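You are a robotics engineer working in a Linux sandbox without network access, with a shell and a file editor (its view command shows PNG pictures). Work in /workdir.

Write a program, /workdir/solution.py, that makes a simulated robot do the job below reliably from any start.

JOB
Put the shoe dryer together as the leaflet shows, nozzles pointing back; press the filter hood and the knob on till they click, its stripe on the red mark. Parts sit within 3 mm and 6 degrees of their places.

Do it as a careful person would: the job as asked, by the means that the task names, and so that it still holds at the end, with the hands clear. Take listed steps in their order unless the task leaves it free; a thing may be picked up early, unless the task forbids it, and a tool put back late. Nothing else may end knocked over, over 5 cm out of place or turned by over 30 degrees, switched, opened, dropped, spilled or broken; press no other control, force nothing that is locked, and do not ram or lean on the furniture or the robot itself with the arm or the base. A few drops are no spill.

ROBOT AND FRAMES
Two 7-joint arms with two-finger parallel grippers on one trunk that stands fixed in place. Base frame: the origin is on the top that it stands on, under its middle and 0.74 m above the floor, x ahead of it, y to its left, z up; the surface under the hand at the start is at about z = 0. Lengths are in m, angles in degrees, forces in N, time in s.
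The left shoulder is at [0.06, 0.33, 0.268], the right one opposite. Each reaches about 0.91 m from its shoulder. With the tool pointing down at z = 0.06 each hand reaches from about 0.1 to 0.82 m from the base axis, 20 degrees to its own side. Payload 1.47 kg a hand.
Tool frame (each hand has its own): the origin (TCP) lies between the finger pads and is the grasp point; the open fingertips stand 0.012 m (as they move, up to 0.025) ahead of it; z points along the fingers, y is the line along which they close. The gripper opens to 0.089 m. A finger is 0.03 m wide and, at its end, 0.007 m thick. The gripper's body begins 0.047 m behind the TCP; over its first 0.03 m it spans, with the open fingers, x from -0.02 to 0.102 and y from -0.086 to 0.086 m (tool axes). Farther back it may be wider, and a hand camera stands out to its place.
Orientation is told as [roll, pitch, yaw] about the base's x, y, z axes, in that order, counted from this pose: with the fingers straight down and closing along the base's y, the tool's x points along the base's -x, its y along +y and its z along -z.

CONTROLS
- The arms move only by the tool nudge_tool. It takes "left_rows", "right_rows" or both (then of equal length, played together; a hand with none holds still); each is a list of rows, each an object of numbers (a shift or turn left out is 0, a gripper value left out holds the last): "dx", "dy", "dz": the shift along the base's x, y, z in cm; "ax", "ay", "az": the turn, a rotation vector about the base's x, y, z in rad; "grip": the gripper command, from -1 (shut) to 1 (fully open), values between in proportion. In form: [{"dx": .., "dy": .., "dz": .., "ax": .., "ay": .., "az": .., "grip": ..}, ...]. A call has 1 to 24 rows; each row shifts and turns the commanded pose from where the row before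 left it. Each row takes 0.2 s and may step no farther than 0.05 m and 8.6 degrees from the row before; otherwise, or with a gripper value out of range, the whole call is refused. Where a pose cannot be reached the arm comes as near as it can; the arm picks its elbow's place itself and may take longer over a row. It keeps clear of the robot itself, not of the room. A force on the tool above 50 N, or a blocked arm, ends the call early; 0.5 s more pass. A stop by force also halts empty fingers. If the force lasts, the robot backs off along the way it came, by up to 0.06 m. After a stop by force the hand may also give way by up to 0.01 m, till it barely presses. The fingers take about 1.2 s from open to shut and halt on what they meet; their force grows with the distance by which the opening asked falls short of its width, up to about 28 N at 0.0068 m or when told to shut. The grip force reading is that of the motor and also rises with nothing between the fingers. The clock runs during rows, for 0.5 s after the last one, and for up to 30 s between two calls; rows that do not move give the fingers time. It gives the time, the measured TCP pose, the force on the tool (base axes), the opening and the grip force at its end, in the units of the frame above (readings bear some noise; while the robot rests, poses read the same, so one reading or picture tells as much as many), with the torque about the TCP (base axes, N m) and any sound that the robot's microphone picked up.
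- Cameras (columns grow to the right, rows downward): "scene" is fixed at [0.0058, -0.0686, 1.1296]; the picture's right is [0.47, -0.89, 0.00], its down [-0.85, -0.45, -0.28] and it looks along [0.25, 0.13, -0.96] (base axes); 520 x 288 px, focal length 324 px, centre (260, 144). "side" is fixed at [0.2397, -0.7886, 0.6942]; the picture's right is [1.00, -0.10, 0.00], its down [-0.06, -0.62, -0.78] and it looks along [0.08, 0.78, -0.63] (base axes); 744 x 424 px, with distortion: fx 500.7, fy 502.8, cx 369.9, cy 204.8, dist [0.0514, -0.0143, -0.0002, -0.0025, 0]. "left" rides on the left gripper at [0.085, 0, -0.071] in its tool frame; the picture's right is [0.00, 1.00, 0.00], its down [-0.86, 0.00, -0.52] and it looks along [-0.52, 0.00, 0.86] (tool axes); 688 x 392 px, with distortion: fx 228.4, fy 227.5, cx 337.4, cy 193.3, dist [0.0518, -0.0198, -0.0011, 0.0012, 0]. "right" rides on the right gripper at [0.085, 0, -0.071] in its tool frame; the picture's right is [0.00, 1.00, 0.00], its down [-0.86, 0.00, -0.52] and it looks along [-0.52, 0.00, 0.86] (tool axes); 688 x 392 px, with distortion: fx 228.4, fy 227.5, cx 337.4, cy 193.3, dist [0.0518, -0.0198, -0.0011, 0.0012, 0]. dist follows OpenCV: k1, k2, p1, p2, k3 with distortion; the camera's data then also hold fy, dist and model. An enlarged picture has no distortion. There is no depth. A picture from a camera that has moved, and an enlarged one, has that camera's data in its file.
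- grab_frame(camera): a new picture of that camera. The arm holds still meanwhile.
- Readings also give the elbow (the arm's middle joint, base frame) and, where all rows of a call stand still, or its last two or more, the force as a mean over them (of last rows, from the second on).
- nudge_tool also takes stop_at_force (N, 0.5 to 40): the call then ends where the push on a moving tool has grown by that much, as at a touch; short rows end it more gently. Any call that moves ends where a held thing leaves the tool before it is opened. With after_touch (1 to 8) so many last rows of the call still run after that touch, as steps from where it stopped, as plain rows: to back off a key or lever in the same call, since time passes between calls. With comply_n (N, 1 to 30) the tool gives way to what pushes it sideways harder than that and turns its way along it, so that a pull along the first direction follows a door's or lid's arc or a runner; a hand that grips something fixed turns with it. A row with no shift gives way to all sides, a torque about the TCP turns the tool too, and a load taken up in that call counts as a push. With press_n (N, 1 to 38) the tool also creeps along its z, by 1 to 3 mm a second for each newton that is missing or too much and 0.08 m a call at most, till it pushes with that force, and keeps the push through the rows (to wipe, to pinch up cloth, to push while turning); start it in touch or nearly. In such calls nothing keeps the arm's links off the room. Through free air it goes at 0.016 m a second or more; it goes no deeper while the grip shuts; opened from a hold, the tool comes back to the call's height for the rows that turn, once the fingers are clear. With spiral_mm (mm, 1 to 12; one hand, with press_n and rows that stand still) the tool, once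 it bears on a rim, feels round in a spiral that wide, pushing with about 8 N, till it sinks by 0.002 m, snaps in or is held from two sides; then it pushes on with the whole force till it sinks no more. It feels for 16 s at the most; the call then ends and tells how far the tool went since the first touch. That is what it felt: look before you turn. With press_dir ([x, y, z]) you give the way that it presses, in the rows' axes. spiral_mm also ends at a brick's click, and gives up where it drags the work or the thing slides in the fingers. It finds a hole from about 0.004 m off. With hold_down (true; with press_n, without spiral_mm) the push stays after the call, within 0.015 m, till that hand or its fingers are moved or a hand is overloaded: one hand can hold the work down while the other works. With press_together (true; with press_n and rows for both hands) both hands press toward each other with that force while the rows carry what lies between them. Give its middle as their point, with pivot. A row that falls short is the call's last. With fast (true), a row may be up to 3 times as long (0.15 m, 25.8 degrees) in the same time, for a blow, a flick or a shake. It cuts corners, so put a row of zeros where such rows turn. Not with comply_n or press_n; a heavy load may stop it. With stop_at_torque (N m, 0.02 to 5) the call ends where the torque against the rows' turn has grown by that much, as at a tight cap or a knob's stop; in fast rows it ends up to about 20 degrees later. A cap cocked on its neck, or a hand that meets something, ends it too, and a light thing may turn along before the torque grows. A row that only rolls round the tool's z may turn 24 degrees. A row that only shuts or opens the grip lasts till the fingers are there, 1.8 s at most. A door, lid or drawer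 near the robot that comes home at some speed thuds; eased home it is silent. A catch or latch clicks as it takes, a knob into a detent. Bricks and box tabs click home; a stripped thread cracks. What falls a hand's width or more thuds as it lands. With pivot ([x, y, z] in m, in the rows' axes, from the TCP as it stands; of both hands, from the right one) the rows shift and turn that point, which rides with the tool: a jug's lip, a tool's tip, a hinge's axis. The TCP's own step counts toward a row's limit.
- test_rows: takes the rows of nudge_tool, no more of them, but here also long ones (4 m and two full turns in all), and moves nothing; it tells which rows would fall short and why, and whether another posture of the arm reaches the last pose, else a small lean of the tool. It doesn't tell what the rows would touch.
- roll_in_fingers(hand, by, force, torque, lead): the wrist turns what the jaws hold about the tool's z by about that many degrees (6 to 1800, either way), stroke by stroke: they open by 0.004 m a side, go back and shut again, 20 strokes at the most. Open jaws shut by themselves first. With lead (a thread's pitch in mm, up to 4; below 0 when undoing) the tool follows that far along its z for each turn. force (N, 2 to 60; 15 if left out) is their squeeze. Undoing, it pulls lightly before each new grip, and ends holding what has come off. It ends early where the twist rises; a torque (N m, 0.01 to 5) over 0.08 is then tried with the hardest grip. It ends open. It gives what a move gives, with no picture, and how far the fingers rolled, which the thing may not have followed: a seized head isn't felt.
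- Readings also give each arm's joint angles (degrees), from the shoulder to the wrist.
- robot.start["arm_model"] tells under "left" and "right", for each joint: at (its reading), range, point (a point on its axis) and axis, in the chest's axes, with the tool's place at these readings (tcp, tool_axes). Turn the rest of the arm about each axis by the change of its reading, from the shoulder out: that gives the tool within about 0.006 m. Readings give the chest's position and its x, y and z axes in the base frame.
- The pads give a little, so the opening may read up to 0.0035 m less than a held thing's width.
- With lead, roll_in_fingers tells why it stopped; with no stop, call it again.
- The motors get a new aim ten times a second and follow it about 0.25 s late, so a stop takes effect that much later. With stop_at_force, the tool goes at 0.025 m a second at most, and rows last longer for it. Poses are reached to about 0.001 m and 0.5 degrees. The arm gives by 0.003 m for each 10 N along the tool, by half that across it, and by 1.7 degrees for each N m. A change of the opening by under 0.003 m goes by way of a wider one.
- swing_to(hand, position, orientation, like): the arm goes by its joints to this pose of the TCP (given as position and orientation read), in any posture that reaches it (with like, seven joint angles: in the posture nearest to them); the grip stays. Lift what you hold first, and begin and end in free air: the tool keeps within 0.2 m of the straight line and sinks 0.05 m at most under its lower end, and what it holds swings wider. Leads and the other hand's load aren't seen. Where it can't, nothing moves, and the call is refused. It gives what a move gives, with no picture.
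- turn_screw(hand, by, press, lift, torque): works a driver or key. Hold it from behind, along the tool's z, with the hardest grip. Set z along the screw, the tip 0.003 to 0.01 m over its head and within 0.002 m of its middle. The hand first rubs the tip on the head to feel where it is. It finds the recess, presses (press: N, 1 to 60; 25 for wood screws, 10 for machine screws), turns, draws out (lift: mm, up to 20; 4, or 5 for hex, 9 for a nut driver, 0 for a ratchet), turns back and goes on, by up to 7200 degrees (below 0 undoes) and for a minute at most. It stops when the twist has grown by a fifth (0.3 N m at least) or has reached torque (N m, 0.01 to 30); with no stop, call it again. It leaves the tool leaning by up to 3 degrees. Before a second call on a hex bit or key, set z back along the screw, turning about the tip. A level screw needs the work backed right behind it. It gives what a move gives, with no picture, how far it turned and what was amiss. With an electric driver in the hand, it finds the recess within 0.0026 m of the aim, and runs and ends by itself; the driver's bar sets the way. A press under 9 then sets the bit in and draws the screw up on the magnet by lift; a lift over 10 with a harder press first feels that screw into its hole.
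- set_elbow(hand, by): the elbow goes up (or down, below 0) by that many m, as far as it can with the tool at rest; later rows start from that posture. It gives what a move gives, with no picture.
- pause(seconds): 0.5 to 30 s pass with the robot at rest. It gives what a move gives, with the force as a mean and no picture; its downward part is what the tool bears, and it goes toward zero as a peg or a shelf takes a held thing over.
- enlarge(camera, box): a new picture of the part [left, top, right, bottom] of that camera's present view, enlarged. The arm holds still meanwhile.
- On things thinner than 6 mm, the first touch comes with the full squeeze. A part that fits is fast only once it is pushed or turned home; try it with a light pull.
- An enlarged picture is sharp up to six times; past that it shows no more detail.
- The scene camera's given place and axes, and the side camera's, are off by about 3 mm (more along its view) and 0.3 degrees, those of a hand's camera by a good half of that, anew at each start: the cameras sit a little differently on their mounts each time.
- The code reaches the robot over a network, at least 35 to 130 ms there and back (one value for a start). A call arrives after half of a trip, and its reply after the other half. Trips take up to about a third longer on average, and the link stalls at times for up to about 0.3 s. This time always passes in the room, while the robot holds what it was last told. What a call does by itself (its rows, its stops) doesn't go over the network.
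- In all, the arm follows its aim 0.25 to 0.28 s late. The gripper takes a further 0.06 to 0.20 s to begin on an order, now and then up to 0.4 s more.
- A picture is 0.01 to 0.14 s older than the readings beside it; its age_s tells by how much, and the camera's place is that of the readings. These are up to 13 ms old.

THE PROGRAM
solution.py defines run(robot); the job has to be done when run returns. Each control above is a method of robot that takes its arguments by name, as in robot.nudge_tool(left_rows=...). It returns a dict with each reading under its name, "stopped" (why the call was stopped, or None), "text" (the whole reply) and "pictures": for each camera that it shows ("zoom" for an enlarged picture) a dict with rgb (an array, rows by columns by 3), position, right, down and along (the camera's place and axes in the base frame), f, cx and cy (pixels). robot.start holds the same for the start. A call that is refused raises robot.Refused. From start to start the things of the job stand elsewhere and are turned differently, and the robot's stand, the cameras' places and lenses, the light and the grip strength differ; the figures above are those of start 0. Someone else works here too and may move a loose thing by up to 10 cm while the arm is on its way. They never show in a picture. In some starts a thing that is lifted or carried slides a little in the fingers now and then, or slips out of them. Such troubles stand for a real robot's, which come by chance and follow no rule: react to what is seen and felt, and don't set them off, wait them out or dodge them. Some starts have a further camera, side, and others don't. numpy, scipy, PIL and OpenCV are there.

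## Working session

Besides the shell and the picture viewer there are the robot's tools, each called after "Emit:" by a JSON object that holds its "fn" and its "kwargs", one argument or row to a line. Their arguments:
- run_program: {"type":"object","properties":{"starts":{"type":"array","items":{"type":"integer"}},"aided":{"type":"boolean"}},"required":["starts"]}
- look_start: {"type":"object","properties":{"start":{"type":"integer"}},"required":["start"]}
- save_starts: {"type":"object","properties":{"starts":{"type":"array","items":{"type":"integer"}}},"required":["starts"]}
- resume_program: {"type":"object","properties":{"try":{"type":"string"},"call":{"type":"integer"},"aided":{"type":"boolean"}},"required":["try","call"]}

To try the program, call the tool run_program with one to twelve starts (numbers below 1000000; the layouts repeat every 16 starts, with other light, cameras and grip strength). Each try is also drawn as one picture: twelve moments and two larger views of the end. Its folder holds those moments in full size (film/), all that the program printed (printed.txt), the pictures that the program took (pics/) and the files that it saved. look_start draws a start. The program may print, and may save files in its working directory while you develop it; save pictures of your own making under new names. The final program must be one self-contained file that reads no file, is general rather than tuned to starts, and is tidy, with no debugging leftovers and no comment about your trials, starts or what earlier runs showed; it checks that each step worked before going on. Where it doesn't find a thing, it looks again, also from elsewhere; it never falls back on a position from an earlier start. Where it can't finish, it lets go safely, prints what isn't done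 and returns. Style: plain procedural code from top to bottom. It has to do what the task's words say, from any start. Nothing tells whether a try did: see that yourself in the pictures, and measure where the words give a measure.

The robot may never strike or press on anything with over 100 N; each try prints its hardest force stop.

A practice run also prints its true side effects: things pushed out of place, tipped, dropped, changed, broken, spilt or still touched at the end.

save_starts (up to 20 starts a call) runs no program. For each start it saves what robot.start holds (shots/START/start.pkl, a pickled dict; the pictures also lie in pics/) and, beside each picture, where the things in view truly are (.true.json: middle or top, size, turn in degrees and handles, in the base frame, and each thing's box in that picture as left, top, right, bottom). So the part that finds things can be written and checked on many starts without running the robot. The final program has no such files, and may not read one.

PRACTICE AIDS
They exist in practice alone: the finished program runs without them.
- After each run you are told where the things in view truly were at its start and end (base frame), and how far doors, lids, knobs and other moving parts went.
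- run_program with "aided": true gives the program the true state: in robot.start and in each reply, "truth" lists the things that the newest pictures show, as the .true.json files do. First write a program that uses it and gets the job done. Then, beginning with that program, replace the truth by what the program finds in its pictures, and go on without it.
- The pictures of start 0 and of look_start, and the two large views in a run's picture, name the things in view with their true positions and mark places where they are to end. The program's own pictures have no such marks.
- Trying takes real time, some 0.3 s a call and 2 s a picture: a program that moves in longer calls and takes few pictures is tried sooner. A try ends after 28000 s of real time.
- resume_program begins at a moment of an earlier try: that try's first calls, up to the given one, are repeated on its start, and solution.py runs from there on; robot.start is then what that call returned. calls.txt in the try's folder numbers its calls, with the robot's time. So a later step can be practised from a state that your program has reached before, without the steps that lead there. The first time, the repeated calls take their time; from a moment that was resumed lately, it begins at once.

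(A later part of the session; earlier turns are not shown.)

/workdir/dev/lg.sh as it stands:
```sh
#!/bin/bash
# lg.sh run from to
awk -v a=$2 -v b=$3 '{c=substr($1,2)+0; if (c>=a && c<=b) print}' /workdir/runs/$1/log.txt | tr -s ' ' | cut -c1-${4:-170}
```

Emit:
{"fn": "run_program", "kwargs": {
  "starts": [12,13],
  "aided": true
}}

```text
start 12: the program crashed; ended at 240 s after 182 calls; force stops 0; side effects: dryer hood is still touched; picture: runs/017_start12/film.png
truly, at the start (base frame, m): shoe dryer base middle [0.343, 0.108, 0.038], turned -15.0 degrees; short air tube middle [0.463, 0.503, 0.045], turned -28.0 degrees; shoe nozzle middle [0.349, 0.329, 0.043], turned -8.0 degrees; long air tube middle [0.261, 0.397, 0.07], turned 3.0 degrees; shoe nozzle middle [0.205, 0.309, 0.043], turned -91.0 degrees; long air tube middle [0.477, -0.202, 0.07], turned 18.0 degrees; shoe nozzle middle [0.367, -0.125, 0.043], turned -16.0 degrees; short air tube middle [0.174, -0.178, 0.045], turned -108.0 degrees; shoe nozzle middle [0.316, -0.283, 0.043], turned 168.0 degrees; air filter middle [0.455, 0.309, 0.01], turned -27.0 degrees; scent cartridge middle [0.109, 0.049, 0.02], turned 5.0 degrees; filter hood middle [0.092, 0.505, 0.013], turned 67.0 degrees; timer knob middle [0.576, -0.137, 0.009], turned 2.0 degrees; leaflet middle [0.637, 0.109, 0.133], turned -92.0 degrees; new brush middle [0.41, -0.415, 0.063], turned 0.0 degrees; wheel cradle middle [0.41, -0.415, 0.013], turned -90.0 degrees
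truly, at the end (base frame, m): shoe dryer base middle [0.343, 0.108, 0.038], turned -15.0 degrees; short air tube middle [0.463, 0.503, 0.045], turned -28.0 degrees; shoe nozzle middle [0.349, 0.329, 0.043], turned -8.0 degrees; long air tube middle [0.261, 0.397, 0.07], turned 3.0 degrees; shoe nozzle middle [0.205, 0.309, 0.043], turned -91.0 degrees; long air tube middle [0.477, -0.202, 0.07], turned 18.0 degrees; shoe nozzle middle [0.367, -0.125, 0.043], turned -16.0 degrees; short air tube middle [0.174, -0.178, 0.045], turned -108.0 degrees; shoe nozzle middle [0.316, -0.283, 0.043], turned 168.0 degrees; air filter middle [0.248, 0.091, 0.066], turned 164.0 degrees; scent cartridge middle [0.109, 0.049, 0.02], turned 5.0 degrees; filter hood middle [0.093, 0.506, 0.393], turned 67.0 degrees; timer knob middle [0.576, -0.137, 0.009], turned 2.0 degrees; end cap middle [0.285, -0.56, 0.095], turned 90.0 degrees; shaft spacer middle [0.285, -0.58, 0.095], turned 90.0 degrees; worn brush middle [0.285, -0.606, 0.095], turned -90.0 degrees
Trouble: the left hand didn't get to where it should
Trouble: the left hand didn't get to where it should
Trouble: the left hand didn't get to where it should
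Trouble: the left hand didn't get to where it should
Trouble: the left hand didn't get to where it should
Trouble: the left hand didn't get to where it should
Trouble: the left hand didn't get to where it should
Trouble: the left hand didn't get to where it should
Trouble: the left hand didn't get to where it should
Trouble: the left hand didn't get to where it should
Trouble: the left hand didn't get to where it should
Trouble: the left hand didn't get to where it should
Trouble: the left hand didn't get to where it should
Trouble: the left hand didn't get to where it should
Traceback (most recent call last):
  File "solution.py", line 1511, in run
    dev_run(robot); dev_final()
    ~~~~~~~^^^^^^^
  File "solution.py", line 1447, in run
    clear_hands()
    ~~~~~~~~~~~^^
  File "solution.py", line 1415, in clear_hands
    set_down(thing, min(spots, key=lambda at: effort(hand, grasp, at, maps) + 30 * (at[2, 2] < 0.99)))
    ~~~~~~~~^^^^^^^^^^^^^^^^^^^^^^^^^^^^^^^^^^^^^^^^^^^^^^^^^^^^^^^^^^^^^^^^^^^^^^^^^^^^^^^^^^^^^^^^^^
  File "solution.py", line 1241, in set_down
    go_to(thing.hand, raised(to @ inv(thing.held), 40))
    ~~~~~^^^^^^^^^^^^^^^^^^^^^^^^^^^^^^^^^^^^^^^^^^^^^^
  File "solution.py", line 1135, in go_to
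    raise Trouble(f"the {hand} hand didn't get to where it should")
<run_path>.Trouble: the left hand didn't get to where it should

start 13: the program ran to its end; ended at 2309 s after 1363 calls; force stops 2, the hardest at 55 N; side effects: none; picture: runs/017_start13/film.png
truly, at the start (base frame, m): shoe dryer base middle [0.279, -0.035, 0.038], turned -177.0 degrees; short air tube middle [0.534, 0.313, 0.045], turned -10.0 degrees; shoe nozzle middle [0.385, 0.259, 0.043], turned 179.0 degrees; long air tube middle [0.263, 0.417, 0.07], turned 58.0 degrees; shoe nozzle middle [0.136, 0.126, 0.043], turned 136.0 degrees; long air tube middle [0.176, -0.286, 0.07], turned -36.0 degrees; shoe nozzle middle [0.355, -0.224, 0.043], turned 94.0 degrees; short air tube middle [0.466, -0.279, 0.045], turned 127.0 degrees; shoe nozzle middle [0.283, -0.345, 0.043], turned 30.0 degrees; air filter middle [0.271, 0.203, 0.01], turned -102.0 degrees; scent cartridge middle [0.354, -0.387, 0.02], turned 88.0 degrees; filter hood middle [0.379, 0.417, 0.013], turned -5.0 degrees; timer knob middle [0.125, -0.205, 0.009], turned -100.0 degrees; leaflet middle [0.625, -0.115, 0.133], turned -86.0 degrees; new brush middle [0.41, -0.515, 0.063], turned 0.0 degrees
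truly, at the end (base frame, m): shoe dryer base middle [0.279, -0.035, 0.038], turned -177.0 degrees; short air tube middle [0.534, 0.313, 0.045], turned -10.0 degrees; shoe nozzle middle [0.386, 0.261, 0.043], turned -179.0 degrees; long air tube middle [0.263, 0.417, 0.07], turned 58.0 degrees; shoe nozzle middle [0.136, 0.126, 0.043], turned 136.0 degrees; long air tube middle [0.176, -0.286, 0.07], turned -36.0 degrees; shoe nozzle middle [0.355, -0.224, 0.043], turned 94.0 degrees; short air tube middle [0.466, -0.279, 0.045], turned 127.0 degrees; shoe nozzle middle [0.283, -0.345, 0.043], turned 30.0 degrees; air filter middle [0.365, 0.011, 0.066], turned -177.0 degrees; scent cartridge middle [0.265, 0.007, 0.076], turned -130.0 degrees; filter hood middle [0.365, 0.012, 0.069], turned -177.0 degrees; timer knob middle [0.407, -0.376, 0.016], turned -91.0 degrees; new brush middle [0.412, -0.517, 0.063], turned -1.0 degrees; end cap middle [0.285, -0.66, 0.095], turned 90.0 degrees; shaft spacer middle [0.285, -0.68, 0.095], turned 90.0 degrees
Trouble: the filter slipped from the fingers
Trouble: the filter hood slipped from the fingers
Trouble: the knob slipped from the fingers
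solution.py:1442: UserWarning: Gimbal lock detected. Setting third angle to zero since it is not possible to uniquely determine all angles.
  advance(*open_steps()[0])
Trouble: the way to the knob is blocked
Trouble: the right hand didn't get to where it should
Trouble: the knob is not where it was seen
Trouble: the knob is not where it was seen
Trouble: the knob is not where it was seen
Trouble: the right hand didn't get to where it should
Trouble: the knob is not where it was seen
Trouble: the knob is not where it was seen
Trouble: the knob is not where it was seen
Trouble: the knob is not where it was seen
Trouble: the knob is not where it was seen
Not done: 1 x knob
Not done: 2 x long tube
Not done: 2 x short tube
Not done: 2 x nozzle
Not done: 2 x nozzle
```

```bash
cd /workdir; dev/lg.sh 017_start12 100 200 210 | head -50
```

```text
[101 182s] closed 39.8 24.6 [-0.1 0.6 0. 0. 0. 0.4] 0.86 E(0 0 0|0)
[102 183s] travel left h 160 stops 1 hit 0 [ 46. -28. 6. 155. 4. 53. 33.]
[107 191s] held 0.89 0.84 0.78 39.8 E(0 0 0|1)
[109 191s] base [0.1 0. 0.2] 0.7 1320 E(0 0 2|0)
[113 199s] nudge_tool stopped in row 5 (left hand): touch
[113 199s] lowered off [ 0.1 -0.2 0.1] F [0.2, 0.3, 1.3] [0.01, 0.04, 0.02] 39.8
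[114 199s] held 0.89 0.84 0.78 39.8 E(0 0 0|1)
[114 199s] seat [ 0.3 -0.2 0.1] [ 0. -0.3 -0.1] False
[115 202s] open [-0.5, -0.3, 0.4]
[118 203s] base [-0.2 0. -0. ] 0.74 1470 E(0 0 2|0)
[118 203s] check [ 0.6 -0.1 0.2 0.2 -0.3 -0.2] 0.93 E(-1 0 0|1)
[122 203s] ==== filter hood left cost 9.79 lean 0 width 53 final True [ 89.2 502.8] 
[123 206s] travel left h 194 stops 1 hit 0 [ 12. -64. -47. 154. 138. -82. -120.]
[128 216s] look 0.14 [2.9 2.2] 0.87 672 roomy True E(0 0 -1|0)
[133 224s] closed 53.3 25.4 [-0.5 -0.3 0. 0. 0. -0.4] 0.87 E(0 -1 -1|0)
[134 225s] travel left h 302 stops 1 hit -0 [ 44. -35. 6. 136. 3. 79. 33.]
[135 229s] swing refused it found no way there; nothing moved
[135 229s] travel left h 420 stops 1 hit 0 [ 43. -31. 6. 113. 3. 97. 33.]
[136 230s] nudge_tool left hand out of reach, approached as far as the arm can: row 4 (row 4: joint 6, 7 at its end (1 is at the shoulder); short by 0.012 m and 0.0 degrees)
[136 230s] swing refused it found no way there; nothing moved
[136 230s] travel left h 420 stops 1 hit 0 [ 43. -31. 6. 113. 3. 97. 33.]
[137 231s] nudge_tool left hand out of reach, approached as far as the arm can: row 1 (row 1: joint 6, 7 at its end (1 is at the shoulder); short by 0.012 m and 0.0 degrees)
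[137 231s] swing refused it found no way there; nothing moved
[137 231s] TROUBLE the left hand didn't get to where it should
[137 231s] travel left h 68 stops 1 hit 0 [ 20. 3. -10. 143. 1. 34. 39.]
[137 231s] swing refused it found no way there; nothing moved
[137 231s] travel left h 188 stops 1 hit 0 [ 22. -11. -12. 135. -2. 55. 42.]
[137 231s] swing refused it found no way there; nothing moved
[137 231s] travel left h 308 stops 1 hit 0 [ 20. -16. -9. 120. -2. 76. 42.]
[137 231s] swing refused it found no way there; nothing moved
[137 231s] TROUBLE the left hand didn't get to where it should
[137 231s] travel left h 118 stops 1 hit -0 [ 38. -4. -27. 141. -3. 43. 102.]
[137 231s] swing refused it found no way there; nothing moved
[137 231s] travel left h 238 stops 1 hit 0 [ 20. -14. -9. 130. -2. 64. 102.]
[137 231s] swing refused it found no way there; nothing moved
[137 231s] travel left h 358 stops 1 hit 0 [ 20. -15. -8. 111. -2. 84. 102.]
[137 231s] swing refused it found no way there; nothing moved
[137 231s] TROUBLE the left hand didn't get to where it should
[137 231s] travel left h 68 stops 1 hit 0 [ 24. 3. -13. 143. 1. 33. 129.]
[137 231s] swing refused it found no way there; nothing moved
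[137 231s] travel left h 188 stops 1 hit 0 [ 21. -11. -11. 135. -2. 55. 132.]
[137 231s] swing refused it found no way there; nothing moved
[137 231s] travel left h 308 stops 1 hit 0 [ 19. -16. -8. 120. -2. 76. 132.]
[137 231s] swing refused it found no way there; nothing moved
[137 231s] TROUBLE the left hand didn't get to where it should
[137 231s] travel left h 68 stops 1 hit 0 [ 23. 4. -13. 143. 1. 34. -51.]
[137 231s] swing refused it found no way there; nothing moved
[137 231s] travel left h 188 stops 1 hit 0 [ 21. -11. -11. 135. -2. 56. -48.]
[137 231s] swing refused it found no way there; nothing moved
[137 231s] travel left h 308 stops 1 hit 0 [ 19. -15. -8. 119. -2. 76. -48.]
```

```bash
cd /workdir; dev/lg.sh 017_start13 90 760 230 | grep -v -E "travel|search|\] base|wall|view" | head -90
```

```text
[91 170s] look 1.94 [1.1 0.2] 0.91 770 roomy True E(0 0 0|0)
[96 177s] closed 40.2 28.3 [-0.2 0.3 0. 0. 0. 0.1] 0.9 E(-1 0 0|0)
[101 185s] INJECTED SLIP filter 50.48 1
[101 185s] TROUBLE the filter slipped from the fingers
[171 302s] inspect filter [258.9 173.2 20.5] 3 0.89 [(0.89, 0), (0.89, 0), (0.72, 175), (0.72, 175), (0.44, 105)]
[171 302s] found [259.3 174.5 0. 0. 0. 82.2] E(0 0 0|0)
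[175 302s] ==== filter left cost 1.36 lean -10 width 40 final True [259.3 174.5] 
[181 319s] look 0.05 [0.3 0.1] 0.87 770 roomy True E(1 1 0|0)
[186 326s] closed 40.0 26.4 [-0.4 -1.3 0. 0. 0. -0. ] 0.84 E(1 0 0|0)
[192 334s] held 0.85 0.8 0.75 40.0 E(0 -1 0|0)
[198 343s] nudge_tool stopped in row 5 (left hand): touch
[198 343s] lowered off [ 0.4 -0.7 0.4] F [0.3, -0.1, 0.1] [0.0, -0.05, 0.0] 40.0
[199 343s] held 0.87 0.83 0.77 40.0 E(0 0 0|0)
[199 343s] seat [ 0.3 -0.5 0.4] [0.3 0. 0.1] False
[200 345s] open [1.2, 0.1, 1.1]
[203 347s] check [ 0.3 -0.6 0.3 -0.2 -0.1 0.2] 0.91 E(0 0 0|0)
[207 347s] ==== filter hood left cost 5.39 lean 0 width 53 final True [378.7 416.7] 
[213 358s] look -0.2 [0.1 1. ] 0.86 672 roomy True E(0 1 -1|0)
[218 366s] closed 53.3 26.9 [ 0.5 0.9 0. 0. 0. -0.1] 0.87 E(0 1 -1|1)
[223 376s] INJECTED SLIP filter hood 93.85 5
[223 376s] TROUBLE the filter hood slipped from the fingers
[293 492s] inspect filter hood [200.4 243.6 21.3] 3 0.9 [(0.9, 0), (0.9, 0), (0.48, 0), (0.48, 0), (0.25, 86)]
[293 492s] found [201.3 247.2 0. 0. 0. 72.5] E(0 0 -1|0)
[297 492s] ==== filter hood left cost 11.44 lean 10 width 53 final True [201.3 247.2] 
[298 499s] swing refused it found no way there; nothing moved
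[299 501s] swing refused it found no way there; nothing moved
[304 511s] look -0.11 [-0.6 -0.2] 0.88 668 roomy True E(0 0 -1|0)
[309 519s] closed 53.1 27.1 [0.5 0.1 0. 0. 0. 0.4] 0.85 E(0 1 -1|0)
[314 526s] held 0.9 0.85 0.79 53.1 E(0 1 0|0)
[320 536s] nudge_tool heard: snap | stopped in row 10 (left hand): touch
[320 536s] lowered off [0.1 0.3 0.1] F [-0.8, 1.2, 0.7] [0.02, -0.06, 0.02] 53.1
[321 536s] held 0.92 0.87 0.81 53.1 E(0 0 0|0)
[321 536s] seat [0. 0.3 0.1] [-0. 0.1 -0.1] True
[322 539s] open [-0.3, 0.7, 0.3]
[325 540s] check [-0.2 0. 0. 0.1 0.3 -0.2] 0.92 E(-1 0 -1|0)
[332 547s] ==== cartridge right cost 0.15 lean 0 width 25 final True [ 353.7 -387. ] 
[339 557s] look 3.6 [ 0.3 -0.5] 0.57 118 roomy True E(0 0 0|14)
[344 564s] closed 25.4 27.8 [-0.1 0.3 0. 0. 0. -0. ] 0.24 E(0 0 0|14)
[350 573s] held 0.22 0.17 0.15 25.4 E(0 0 -1|14)
[356 582s] nudge_tool stopped in row 7 (right hand): touch
[356 582s] lowered off [0.6 0.5 0.2] F [-1.0, 0.5, 0.1] [0.02, -0.01, 0.01] 25.4
[357 582s] held 0.13 0.08 0.03 25.4 E(0 0 0|14)
[357 582s] seat [0.5 0.5 0.2] [-0. 0.1 -0. ] False
[358 584s] open [0.2, 0.2, -0.9]
[361 586s] check [-0.2 -0.3 0.4 0.3 -0.1 0.7] 0.59 E(0 -1 0|13)
[365 586s] ==== knob right cost 6.41 lean 30 width 32 final True [ 125.5 -204.7] 
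[371 596s] look -5.67 [-0.4 -0.1] 0.89 114 roomy True E(0 0 0|0)
[376 602s] closed 31.9 28.0 [-0.5 -0.3 0. 0. 0. 0.2] 0.86 E(0 0 0|0)
[379 608s] nudge_tool heard: thud, thud
[381 612s] INJECTED SLIP knob 198.44 3
[381 612s] TROUBLE the knob slipped from the fingers
[454 735s] inspect knob [ 169.3 -190.6 16.8] 3 0.84 [(0.84, 89), (0.84, 89), (0.82, 89), (0.79, 89), (0.79, 89)]
[454 735s] found [ 160. -188.7 16. -78.5 -88.9 -113.7] E(0 -1 0|-102 tilt90)
[458 735s] ==== knob right cost 47.21 lean (180, -105, 10) width 32 final False [ 160. -188.7] [ 414.9 -378. 15.9 -0. -90. 0. ]
[460 747s] swing refused it found no way there; nothing moved
[465 758s] look 0.22 [-0.1 0.2] 0.78 122 roomy False E(0 0 0|-101 tilt90)
[468 763s] nudge_tool right hand out of reach, approached as far as the arm can: row 2 (row 2: the arm would meet the robot's body; short by 0.008 m and 0.0 degrees)
[469 764s] nudge_tool right hand out of reach, approached as far as the arm can: row 1 (row 1: the arm would meet the robot's body; short by 0.015 m and 0.0 degrees)
[469 764s] blocked [-3.4 1.8 14.3] [0.1 0.1 0.2]
[470 766s] TROUBLE the way to the knob is blocked
[543 893s] inspect knob [ 168.6 -190.3 16. ] 3 0.84 [(0.84, 90), (0.83, 89), (0.83, 89), (0.79, 90), (0.79, 90)]
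[543 893s] found [ 160.4 -188.4 16.1 94. -88.2 73.5] E(0 0 0|86 tilt90)
[547 893s] ==== knob right cost 38.78 lean (180, -90, 0) width 32 final False [ 160.4 -188.4] [ 406. -369.1 15.9 90. -90. 0. ]
[553 912s] look 0.29 [-0.3 -0.2] 0.73 122 roomy False E(0 -1 0|86 tilt90)
[559 920s] closed 32.3 27.4 [-0. 0.4 0.1 0.2 0. -0. ] 0.39 E(0 0 0|-2 tilt90)
[565 930s] held 0.12 0.49 0.49 SLID [-1.1 0.1 -1.4 0. 3.4 -0.1] 32.3 E(0 -1 -1|6 tilt93)
[569 937s] nudge_tool stopped in row 3 (right hand): touch
[569 937s] lowered off [ 1. 1.1 -0.9] F [0.3, 0.0, 1.3] [0.03, -0.02, -0.02] 32.3
[570 939s] open [0.1, 0.1, 0.1]
[595 977s] inspect knob [ 406. -378. 15.9] 3 0.89 [(0.89, 90), (0.86, 90), (0.85, 90), (0.85, 90), (0.84, 90)]
[595 977s] found [ 407.1 -366.8 15.9 100. -86.9 -10.9] E(0 0 0|80 tilt90)
[599 977s] ==== knob right cost 32.99 lean (180, -30, 21) width 32 final False [ 407.1 -366.8] [ 406. -378. 0. 0. 0. -30.]
[606 994s] nudge_tool stopped in row 9 (right hand): the force on the tool passed its limit at 54 N (the readings are from after the stop); the commanded pose is now the measured one
[606 994s] TROUBLE the right hand didn't get to where it should
[677 1117s] inspect knob [ 407. -375.7 15.8] 3 0.9 [(0.9, 90), (0.85, 90), (0.85, 90), (0.85, 91), (0.85, 90)]
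[677 1117s] found [ 407.1 -366.9 16.1 153. -89. -64. ] E(0 0 0|27 tilt90)
[681 1117s] ==== knob right cost 34.79 lean (0, 45, 21) width 32 final False [ 407.1 -366.9] [282. 154. 0. 0. 0. -30.]
[687 1136s] look 0.21 [0.8 0.1] 0.01 114 roomy True E(1 0 0|27 tilt90)
[687 1136s] TROUBLE the knob is not where it was seen
[759 1259s] inspect knob [ 406.5 -375.8 16.4] 3 0.89 [(0.89, 90), (0.85, 90), (0.84, 90), (0.84, 90), (0.84, 90)]
[759 1259s] found [ 407.2 -367.2 15.7 92.8 -88.9 -3.4] E(0 0 0|88 tilt90)
```

```bash
cd /workdir; cat b.sh; wc -l src/*.py; cat src/a_models.py
```

```text
#!/bin/bash
cd /workdir; ./build.sh a_models.py b_arm.py c_eyes.py d_search.py e_plan.py f_job.py; python -m pyflakes solution.py 2>/dev/null | head
  278 src/a_models.py
  134 src/b_arm.py
  175 src/c_eyes.py
  147 src/d_search.py
   64 src/dev_tools.py
  193 src/e_plan.py
  522 src/f_job.py
   55 src/x_drop.py
   17 src/x_reach.py
   16 src/x_survey.py
 1601 total
"""Put the shoe dryer together.

The hand cameras survey the table, and the outline of each part is fitted to their pictures. Then, in the
leaflet's order, each part is looked at, picked up, measured in the fingers, set into its place and checked.
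Lengths are in mm, angles in degrees, and poses are 4 x 4 matrices in the base frame.
"""
import re
from itertools import product
from types import SimpleNamespace

import cv2
import numpy as np
from numpy.linalg import inv, norm
from scipy.spatial import ConvexHull
from scipy.spatial.transform import Rotation

S = SimpleNamespace()  # the robot, its latest readings and what is known of the table
SIDE = {"left": 1, "right": -1}


class Trouble(Exception):
    """A step didn't work."""


def need(condition, complaint):
    if not condition:
        raise Trouble(complaint)


# ---------------------------------------------------------------- poses

def turn(axis, degrees):
    return Rotation.from_rotvec(np.multiply.outer(degrees, np.eye(3)["xyz".index(axis)]), degrees=True).as_matrix()


def pose(position=(0, 0, 0), rotation=np.eye(3)):
    T = np.eye(4)
    T[:3, :3], T[:3, 3] = rotation, position
    return T


def level(x, y, z=0, yaw=0):
    return pose((x, y, z), turn("z", yaw))


def pointing_down(yaw, pitch=0):
    return turn("z", yaw) @ turn("y", pitch + 180)


def raised(T, by):
    return level(0, 0, by) @ T


def twist(x):
    """The pose for a shift and a rotation vector, given as six numbers."""
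    return pose(x[:3], Rotation.from_rotvec(x[3:6], degrees=True).as_matrix())


def moved(T, points):
    return np.asarray(points, float) @ T[:3, :3].T + T[:3, 3]


def apart(A, B):
    """The shift and the rotation vector that lead from pose A to pose B."""
    return B[:3, 3] - A[:3, 3], Rotation.from_matrix(B[:3, :3] @ A[:3, :3].T).as_rotvec(degrees=True)


def unit(v):
    return v / np.maximum(norm(v, axis=-1, keepdims=True), 1e-9)


# ---------------------------------------------------------------- the shapes of the parts

# How red, green and blue change across an edge, from outside to inside. ANY stands for any change.
LIGHT, DARK, ANY = (0.3, 0.4, 0.3), (-0.3, -0.4, -0.3), (0, 0, 0)
RED, TEAL, PURPLE, YELLOW, PALE = (1, -1, 0), (-1, 0.5, 0.5), (0.2, -1, 0.8), (0.5, 0.5, -1), (0, 0, 1)


def ring(width, length, radius, z, x=0, y=0):
    """A level rectangle with rounded corners."""
    radius = min(radius, width / 2 - 0.02, length / 2 - 0.02)
    angle = np.radians(np.add.outer([0, 90, 180, 270], np.linspace(0, 90, 7))).ravel()
    return np.c_[x + np.repeat([1, -1, -1, 1], 7) * (width / 2 - radius) + radius * np.cos(angle),
                 y + np.repeat([1, 1, -1, -1], 7) * (length / 2 - radius) + radius * np.sin(angle), np.full(28, z)]


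def disc(radius, z, x=0, y=0):
    return ring(2 * radius, 2 * radius, radius, z, x, y)


def bar(width, length, z, x=0, y=0):
    return np.array([[1, 1, 0], [-1, 1, 0], [-1, -1, 0], [1, -1, 0]]) * [width / 2, length / 2, 0] + [x, y, z]


def mark(corners, colour, facing=(0, 0, 1), scale=0):
    """The edges of a patch, each as start, end, its two faces' normals, colour and the pixels a mm it takes to see it."""
    rest = np.tile([*facing, *np.negative(facing), *colour, scale], (len(corners), 1))
    return np.c_[corners, np.roll(corners, -1, 0), rest]


def outline(rings, colour):
    """The edges of the body through these rings. One shows where its first face is seen and its second is not."""
    here = np.array(rings)
    ahead = np.roll(here, -1, 1)
    sides = unit(np.cross(ahead[1:] - here[:-1], here[1:] - ahead[:-1]))
    ends = unit(np.cross(here, ahead).sum(1, keepdims=True)).repeat(here.shape[1], 1)
    faces = np.concatenate([-ends[:1], sides, ends[-1:]])
    around = np.concatenate([here, ahead, faces[1:], faces[:-1]], 2)
    along = np.concatenate([here[:-1], here[1:], np.roll(sides, 1, 1), sides], 2)
    edges = np.concatenate([around, along]).reshape(-1, 12)
    edges = np.r_[edges, edges[:, [3, 4, 5, 0, 1, 2, 9, 10, 11, 6, 7, 8]]]
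    return np.c_[edges, np.tile([*colour, 0], (len(edges), 1))]


def convex(points):
    middle = points.mean(0)
    return SimpleNamespace(points=points, planes=np.unique(ConvexHull(points).equations.round(4), axis=0),
                           middle=middle, radius=norm(points - middle, axis=1).max())


def shape(name, bodies, edges, **more):
    """A kind of thing: convex pieces that fill it, and points 1.5 mm apart along its edges."""
    edges = np.concatenate(edges)
    step = edges[:, 3:6] - edges[:, :3]
    counts = np.round(norm(step, axis=1) / 1.5 + 0.3).astype(int)
    which = np.repeat(np.arange(len(edges)), counts)
    share = np.concatenate([(np.arange(n) + 0.5) / n for n in counts if n])[:, None]
    pieces = [convex(np.concatenate(rings[i:i + 2])) for rings in bodies for i in range(len(rings) - 1)
              if abs(rings[i + 1][:, 2].mean() - rings[i][:, 2].mean()) > 0.1]
    corners = np.concatenate([piece.points for piece in pieces])
    return SimpleNamespace(name=name, pieces=pieces, corners=corners, middle=(corners.min(0) + corners.max(0)) / 2,
                           points=edges[which, :3] + share * step[which], tangents=unit(step[which]),
                           front=edges[which, 6:9], back=edges[which, 9:12], colours=edges[which, 12:15],
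                           scales=edges[which, 15], **more)


def rests(sides):
    """The ways in which a prism can rest, each as a tip about x after a turn about its own axis."""
    return [(0, 0)] + [(90, spin) for spin in range(0, 360, 360 // sides)] + [(180, 0)]


def resting(kind, tip, spin):
    """The pose of a part that rests like this on the table, with its middle over the origin."""
    T = pose(rotation=turn("x", tip) @ turn("z", spin))
    return level(*-moved(T, kind.middle)[:2], -moved(T, kind.corners)[:, 2].min()) @ T


DECK = 56
TRAY, WELL, DIAL = (-88, -42), (12, -42), (95, -42)
SOCKETS = [(-117, 40), (-39, 40), (39, 40), (117, 40)]


def base_shape():
    body = [ring(308.4, 162.6, 21.4, 4), ring(308.4, 162.6, 21.4, 53.8), ring(305, 159.2, 19.7, DECK)]
    bodies, edges = [body], [outline(body, DARK), mark(moved(level(*DIAL), bar(2.7, 7.8, DECK, 0, 21.2)), RED)]
    edges += [mark(moved(level(*DIAL, 0, -30 * i), bar(1.3, 4.3, DECK, 0, 19.4)), LIGHT) for i in range(1, 10)]
    collars = [(TRAY, 76.2, 46.3, 8.1, 1.8, 66), (WELL, 33.2, 33.2, 16.6, 2.1, 72)]
    for at, width, length, radius, wall, top in collars + [(at, 40.8, 54.8, 16.5, 1.55, 76) for at in SOCKETS]:
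        bodies.append([ring(width, length, radius, z, *at) for z in (DECK, top)])
        edges += [mark(bodies[-1][1], LIGHT), mark(ring(width - 2 * wall, length - 2 * wall, radius - wall, top, *at), DARK)]
    return shape("base", bodies, edges, symmetry=360)


def filter_shape():
    body = [ring(69.8, 39.8, 4.9, z) for z in (0, 20.2)]
    pleats = [mark(bar(3.0, 31.7, 20.4, 4.84 * i), PALE, scale=1) for i in range(-6, 7)]
    return shape("filter", [body], [outline(body, YELLOW)] + pleats, symmetry=180, entry=10, rests=rests(4),
                 grips=[(0, 40, 0, 11.5, 0), (90, 70, 0, 11.5, 1.5)], waists=[(0, 40, 0, 10), (90, 70, 0, 10)])


def hood_shape():
    body = [ring(83, 53, 11.5, 0), ring(83, 53, 11.5, 23.4), ring(80.1, 50.1, 10, 24.9)]
    slots = [mark(bar(3.64, 34, 25, 7.5 * i), DARK) for i in range(-4, 5)]
    hollow = mark(ring(78, 48, 9, 0)[::-1], DARK, (0, 0, -1))
    return shape("filter hood", [body], [outline(body, ANY), hollow] + slots, symmetry=180, entry=20, rests=rests(4),
                 grips=[(0, 53, 0, 6, 0), (90, 83, 0, 6, 6)], waists=[(0, 53, 0, 12), (90, 83, 0, 12)])


def cartridge_shape():
    body = [disc(12.5, 0), disc(12.5, 32.5), disc(10.9, 32.51), disc(10.9, 39.5)]
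    return shape("cartridge", [body], [outline(body, PURPLE)], symmetry=30, entry=16, rests=rests(12),
                 grips=[(yaw, 25, 0, 19, 0) for yaw in range(0, 180, 30)],
                 waists=[(yaw, 25, 0, 20) for yaw in range(0, 180, 30)])


def knob_shape():
    body = [disc(15.9, 0), disc(15.9, 16.8), disc(15.2, 17.8)]
    stripe, hole = mark(bar(2.53, 10.56, 18.4, 0, 8.3), PALE), mark(disc(4, 0)[::-1], DARK, (0, 0, -1))
    return shape("knob", [body], [outline(body, RED), stripe, hole], symmetry=360, entry=10, rests=rests(8),
                 grips=[(yaw, 32, 0, 4, 0) for yaw in range(0, 180, 45)],
                 waists=[(yaw, 32, 0, 9) for yaw in range(0, 180, 45)])


def tube_shape(name, shoulder):
    body = [ring(34, 48, 13, 0), ring(34, 48, 13, shoulder), ring(28.4, 42.2, 10, shoulder + 0.01),
            ring(28.4, 42.2, 10, shoulder + 11), ring(26.4, 40.2, 9, shoulder + 13.8)]
    return shape(name, [body], [outline(body, ANY), mark(ring(22, 36, 7, shoulder + 14), DARK)],
                 symmetry=180, entry=20, rests=rests(4), shoulder=shoulder,
                 grips=[(90, 34, 0, shoulder - 28, 0), (0, 48, 0, shoulder - 28, 0.3),
                        (90, 34, 0, shoulder - 14, 1.5), (0, 48, 0, shoulder - 14, 1.8),
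                        (90, 34, -8, shoulder - 16, 4), (90, 34, 8, shoulder - 16, 4)],
                 waists=[(yaw, width, 0, shoulder - below) for yaw, width in ((0, 48), (90, 34)) for below in (15, 40)])


def nozzle_shape():
    """The spout points along y."""
    sections = [(0, 0, 0, 49.4, 35.8, 13.6), (0.1, 29.9, 0, 49.8, 36.3, 14.3), (4.8, 43.5, 22.6, 47.2, 37.4, 14.2),
                (17.8, 56.8, 43.4, 38.7, 40.1, 12), (37.75, 67.7, 63.1, 25, 42.8, 6.5),
                (56, 75, 67, 18.25, 39.2, 4.8), (64, 77.9, 70.1, 13.5, 26.9, 5.1)]
    body = [moved(pose((0, y, z), turn("x", -lean)), ring(width, length, radius, 0))
            for y, z, lean, length, width, radius in sections]
    line = np.array([(0, 2.8, 70.1), (0, 30.7, 80.9), (0, 51.8, 85.35)])
    slots = [mark(np.r_[line + (x + 1, 0, 0), line[::-1] + (x - 1, 0, 0)], (0, -0.5, -0.5), (0, -0.3, 0.95))
             for x in (-7.04, 0, 7.04)]
    socket = mark(ring(30.5, 44.5, 11, 0)[::-1], DARK, (0, 0, -1))
    return shape("nozzle", [body], [outline(body, TEAL), socket] + slots, symmetry=360, entry=14,
                 rests=[(0, 0), (30, 0), (-60, 0), (90, 90), (90, 270), (136, 0)],
                 grips=[(90, 40, 2, 22, 0), (90, 40, 4, 30, 1)], waists=[(90, 40, 6, 40), (0, 53, 1.7, 15)])


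# symmetry: the smallest turn that leaves a part as it was; entry: how far it slides in or on;
# grips: the closing direction, the width there, the place along y, the fingertips' height and a cost;
# waists: where to hold it when it has fallen, as closing direction, width, and the place along y and z.
BASE, FILTER, HOOD, CARTRIDGE, KNOB = base_shape(), filter_shape(), hood_shape(), cartridge_shape(), knob_shape()
LONG_TUBE, SHORT_TUBE, NOZZLE = tube_shape("long tube", 125), tube_shape("short tube", 75), nozzle_shape()
COLUMN = SimpleNamespace(pieces=[convex(np.r_[disc(66, 0), disc(66, 330)])])
POST = SimpleNamespace(pieces=[convex(np.r_[disc(50, 0), disc(50, 100)]),
                               convex(np.r_[ring(190, 48, 8, 100, -27), ring(190, 48, 8, 148, -27)]),
                               convex(np.r_[ring(120, 46, 23, 148, -37), ring(120, 46, 23, 900, -37)])])


# ---------------------------------------------------------------- the shape of the hand

FULL_OPENING = 88.8


def tips_ahead(opening):
    """How far the fingertips stand ahead of the TCP: the fingers swing on links."""
    return np.sqrt(55 ** 2 - (opening / 2 - 9) ** 2) - 30


def finger_boxes(narrow, wide):
    """The room that the fingers and their links take between two openings, as opposite corners."""
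    boxes = []
    for side in (1, -1):
        for near, far, thick in ((0, 10, 7), (10, 38, 14), (38, 46, 21), (46, 57, 35), (57, 100, 50)):
            inner = narrow / 2 if near < 38 else narrow / 2 - 2 * (near - 38)
            boxes.append([(-15, side * inner, tips_ahead(wide) - far),
                          (15, side * min(wide / 2 + thick, 88), tips_ahead(narrow) - near)])
    return boxes


HAND_BOXES = [[(-25, -54, -100), (32, 54, -45)], [(-40, -54, -250), (40, 54, -100)], [(-58, -20, -122), (-30, 20, -78)],
              [(72, -23, -98), (112, 23, -60)], [(32, -10, -125), (80, 10, -85)]]


def box_points(box, spacing):
    """Points all over a box's surface."""
    lines = [np.linspace(a, b, int(abs(b - a) / spacing) + 2) for a, b in zip(*box)]
    points = np.stack(np.meshgrid(*lines), -1).reshape(-1, 3)
    return points[(np.isclose(points, box[0]) | np.isclose(points, box[1])).any(1)]


def finger_pieces(width):
    """The palm, the fingers and their links, as far as they block the hand camera's view."""
    half, tip = width / 2, tips_ahead(width)
    finger = [(half + 0.5, tip - 1), (half + 6, tip - 1), (half + 13, tip - 24), (half + 14, tip - 42), (half + 0.5, tip - 42)]
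    link = [(half + 3, tip - 42), (half + 10, tip - 36), (half + 18, tip - 42), (half + 30, tip - 57), (60, -62), (18, -60)]
    return [convex(box_points([(-22, -54, -100), (23, 54, -48)], 1000))] + [
        convex(np.array([(x, side * y, z) for x in (-14.5, 14.5) for y, z in corners]))
        for corners in (finger, link) for side in (1, -1)]


def hand_points(narrow, wide):
    return np.concatenate([box_points(box, 8) for box in finger_boxes(narrow, wide)]
                          + [box_points(box, 14) for box in HAND_BOXES])
```

```bash
cd /workdir; cat src/b_arm.py
```

```text
# ---------------------------------------------------------------- the arms

JOINT_RANGE = np.array([[-175, 175], [-116, 118], [-175, 175], [-3, 181], [-175, 175], [-95, 178], [-175, 175]])
UPPER_ARM, FOREARM, WRIST = np.array([52.5, 0, 293]), np.array([-77.6, 0, 342.5]), np.array([-76, 0, 246.8])
TRAVEL_HEIGHT = 420


def shoulder(hand):
    return np.array([60, 330 * SIDE[hand], 268])


def command(name, **arguments):
    reply = getattr(S.robot, name)(**arguments)
    if "left_position" in reply:
        S.readings = reply
    for sound in re.findall(r"\b(snap|click|pop)\b", " ".join(re.findall("heard:.*", reply["text"]))):
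        S.clicked = sound != "pop"
    dev_call(name, arguments, reply)  #dev
    return reply


def tool(hand):
    lean = Rotation.from_euler("xyz", S.readings[hand + "_orientation"], degrees=True).as_matrix()
    return pose(1000 * np.array(S.readings[hand + "_position"]), lean @ pointing_down(0))


def opening(hand):
    return 1000 * S.readings[hand + "_opening"]


def joints(hand):
    return np.array(S.readings[hand + "_joint angles"], float)


def arm_at(hand, angles):
    """The elbow, the wrist and the tool's pose at these joint angles."""
    q = np.array(angles)
    q[::2] *= -SIDE[hand]
    upper = turn("z", q[0]) @ turn("y", q[1]) @ turn("z", q[2])
    fore = upper @ turn("y", q[3])
    last = fore @ turn("z", q[4]) @ turn("y", q[5])
    elbow, wrist, tcp = shoulder(hand) + np.cumsum([upper @ UPPER_ARM, fore @ FOREARM, last @ WRIST], 0)
    return elbow, wrist, pose(tcp, last @ turn("z", q[6] - 180))


def postures(hand, T):
    """The joint angles that reach a pose, and how awkward each set is, the easiest first."""
    q7 = np.tile(np.arange(-174.0, 175, 3), 2)
    branch = np.repeat([1, -1], len(q7) // 2)
    wrist = T[:3, :3] @ turn("z", 180 - q7)
    reach = T[:3, 3] - wrist @ WRIST - shoulder(hand)
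    bend = ((reach ** 2).sum(1) - UPPER_ARM @ UPPER_ARM - FOREARM @ FOREARM) / (2 * norm(UPPER_ARM) * norm(FOREARM))
    q4 = np.degrees(np.arccos(bend.clip(-1, 1)) + np.arctan2(*UPPER_ARM[::2]) - np.arctan2(*FOREARM[::2]))
    in_fore, in_wrist = turn("y", -q4) @ UPPER_ARM + FOREARM, np.einsum("nji,nj->ni", wrist, reach)
    slope = in_fore[:, 2] / np.hypot(in_wrist[:, 0], in_wrist[:, 2])
    q6 = np.degrees(branch * np.arccos(slope.clip(-1, 1)) - np.arctan2(in_wrist[:, 0], in_wrist[:, 2]))
    across = np.einsum("nij,nj->ni", turn("y", q6), in_wrist)
    q5 = np.degrees(np.arctan2(0, in_fore[:, 0]) - np.arctan2(across[:, 1], across[:, 0]))
    upper = wrist @ turn("y", -q6) @ turn("z", -q5) @ turn("y", -q4)
    q1, q2, q3 = np.degrees([np.arctan2(upper[:, 1, 2], upper[:, 0, 2]), np.arccos(upper[:, 2, 2].clip(-1, 1)),
                             np.arctan2(upper[:, 2, 1], -upper[:, 2, 0])])
    q = np.r_[np.c_[q1, q2, q3, q4, q5, q6, q7], np.c_[q1 + 180, -q2, q3 + 180, q4, q5, q6, q7]]
    q[:, ::2] = (180 - SIDE[hand] * q[:, ::2]) % 360 - 180
    q[:, 5] = (q[:, 5] + 135) % 360 - 135
    room = np.minimum(q - JOINT_RANGE[:, 0], JOINT_RANGE[:, 1] - q).min(1)
    cost = ((q[:, [2, 4]] / 70) ** 2).sum(1) + (np.maximum(0, 15 - room) / 8) ** 2 + (q[:, 0] / 200) ** 2
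    cost[(room < 2) | np.tile((abs(bend) > 0.97) | (abs(slope) > 1), 2)] = np.inf
    order = np.argsort(cost)[:np.isfinite(cost).sum()]
    return q[order], cost[order]


def nearest_posture(hand, T, like):
    q, cost = postures(hand, T)
    return q[np.argmin(norm(q - like, axis=1) / 30 + cost)] if len(q) else None


def rows_between(A, B, step, angle=6):
    """Rows that lead straight from one pose to another, in steps of at most this length and angle."""
    shift, spin = apart(A, B)
    count = int(max(norm(shift) / step, norm(spin) / angle)) + 1
    values = np.r_[shift / 10, np.radians(spin)] / count
    return [dict(zip(("dx", "dy", "dz", "ax", "ay", "az"), values.tolist()))] * count


def in_reach(hand, T):
    """Whether the robot says that some posture takes the hand to this pose."""
    rows = rows_between(tool(hand), T, 5000, 360)
    text = command("test_rows", **{hand + "_rows": rows})["text"]
    return "fall short" not in text or "another posture" in text


def glide(hand, T, step=30, touch=None):
    """Move straight to a pose and come to rest. Tells whether nothing stopped the hand."""
    rows = rows_between(tool(hand), T, step) + [{"dz": 0}] * 3
    guard = {"stop_at_force": touch} if touch else {}
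    for first in range(0, len(rows), 24):
        if command("nudge_tool", **{hand + "_rows": rows[first:first + 24]}, **guard)["stopped"]:
            return False
    return True


def swing(hand, T, like=None):
    """Go to a pose by the joints and come to rest. Tells whether the hand got there."""
    if like is None:
        q = postures(hand, T)[0]
        if not len(q):
            return False
        like = q[0]
    lean = Rotation.from_matrix(T[:3, :3] @ pointing_down(0).T).as_euler("xyz", degrees=True)
    try:
        reply = command("swing_to", hand=hand, position=(T[:3, 3] / 1000).tolist(), orientation=lean.tolist(),
                        like=like.tolist())
    except S.robot.Refused as refusal:
        log("swing refused", refusal)  #dev
        return False
    command("pause", seconds=0.6)
    return not reply["stopped"] and norm(apart(tool(hand), T)[0]) < 10


def set_opening(hand, width):
    grip = float(np.clip(2 * width / FULL_OPENING - 1, -1, 1))
    command("nudge_tool", **{hand + "_rows": [{"grip": grip}] + [{"dz": 0}] * 3})


def rise(hand, height):
    """Go straight up to this height, unless the hand is there already."""
    here = tool(hand)
    return here[2, 3] > height - 5 or glide(hand, raised(here, height - here[2, 3]))


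def parking(hand):
    return pose((280, 450 * SIDE[hand], TRAVEL_HEIGHT), pointing_down(180))
```

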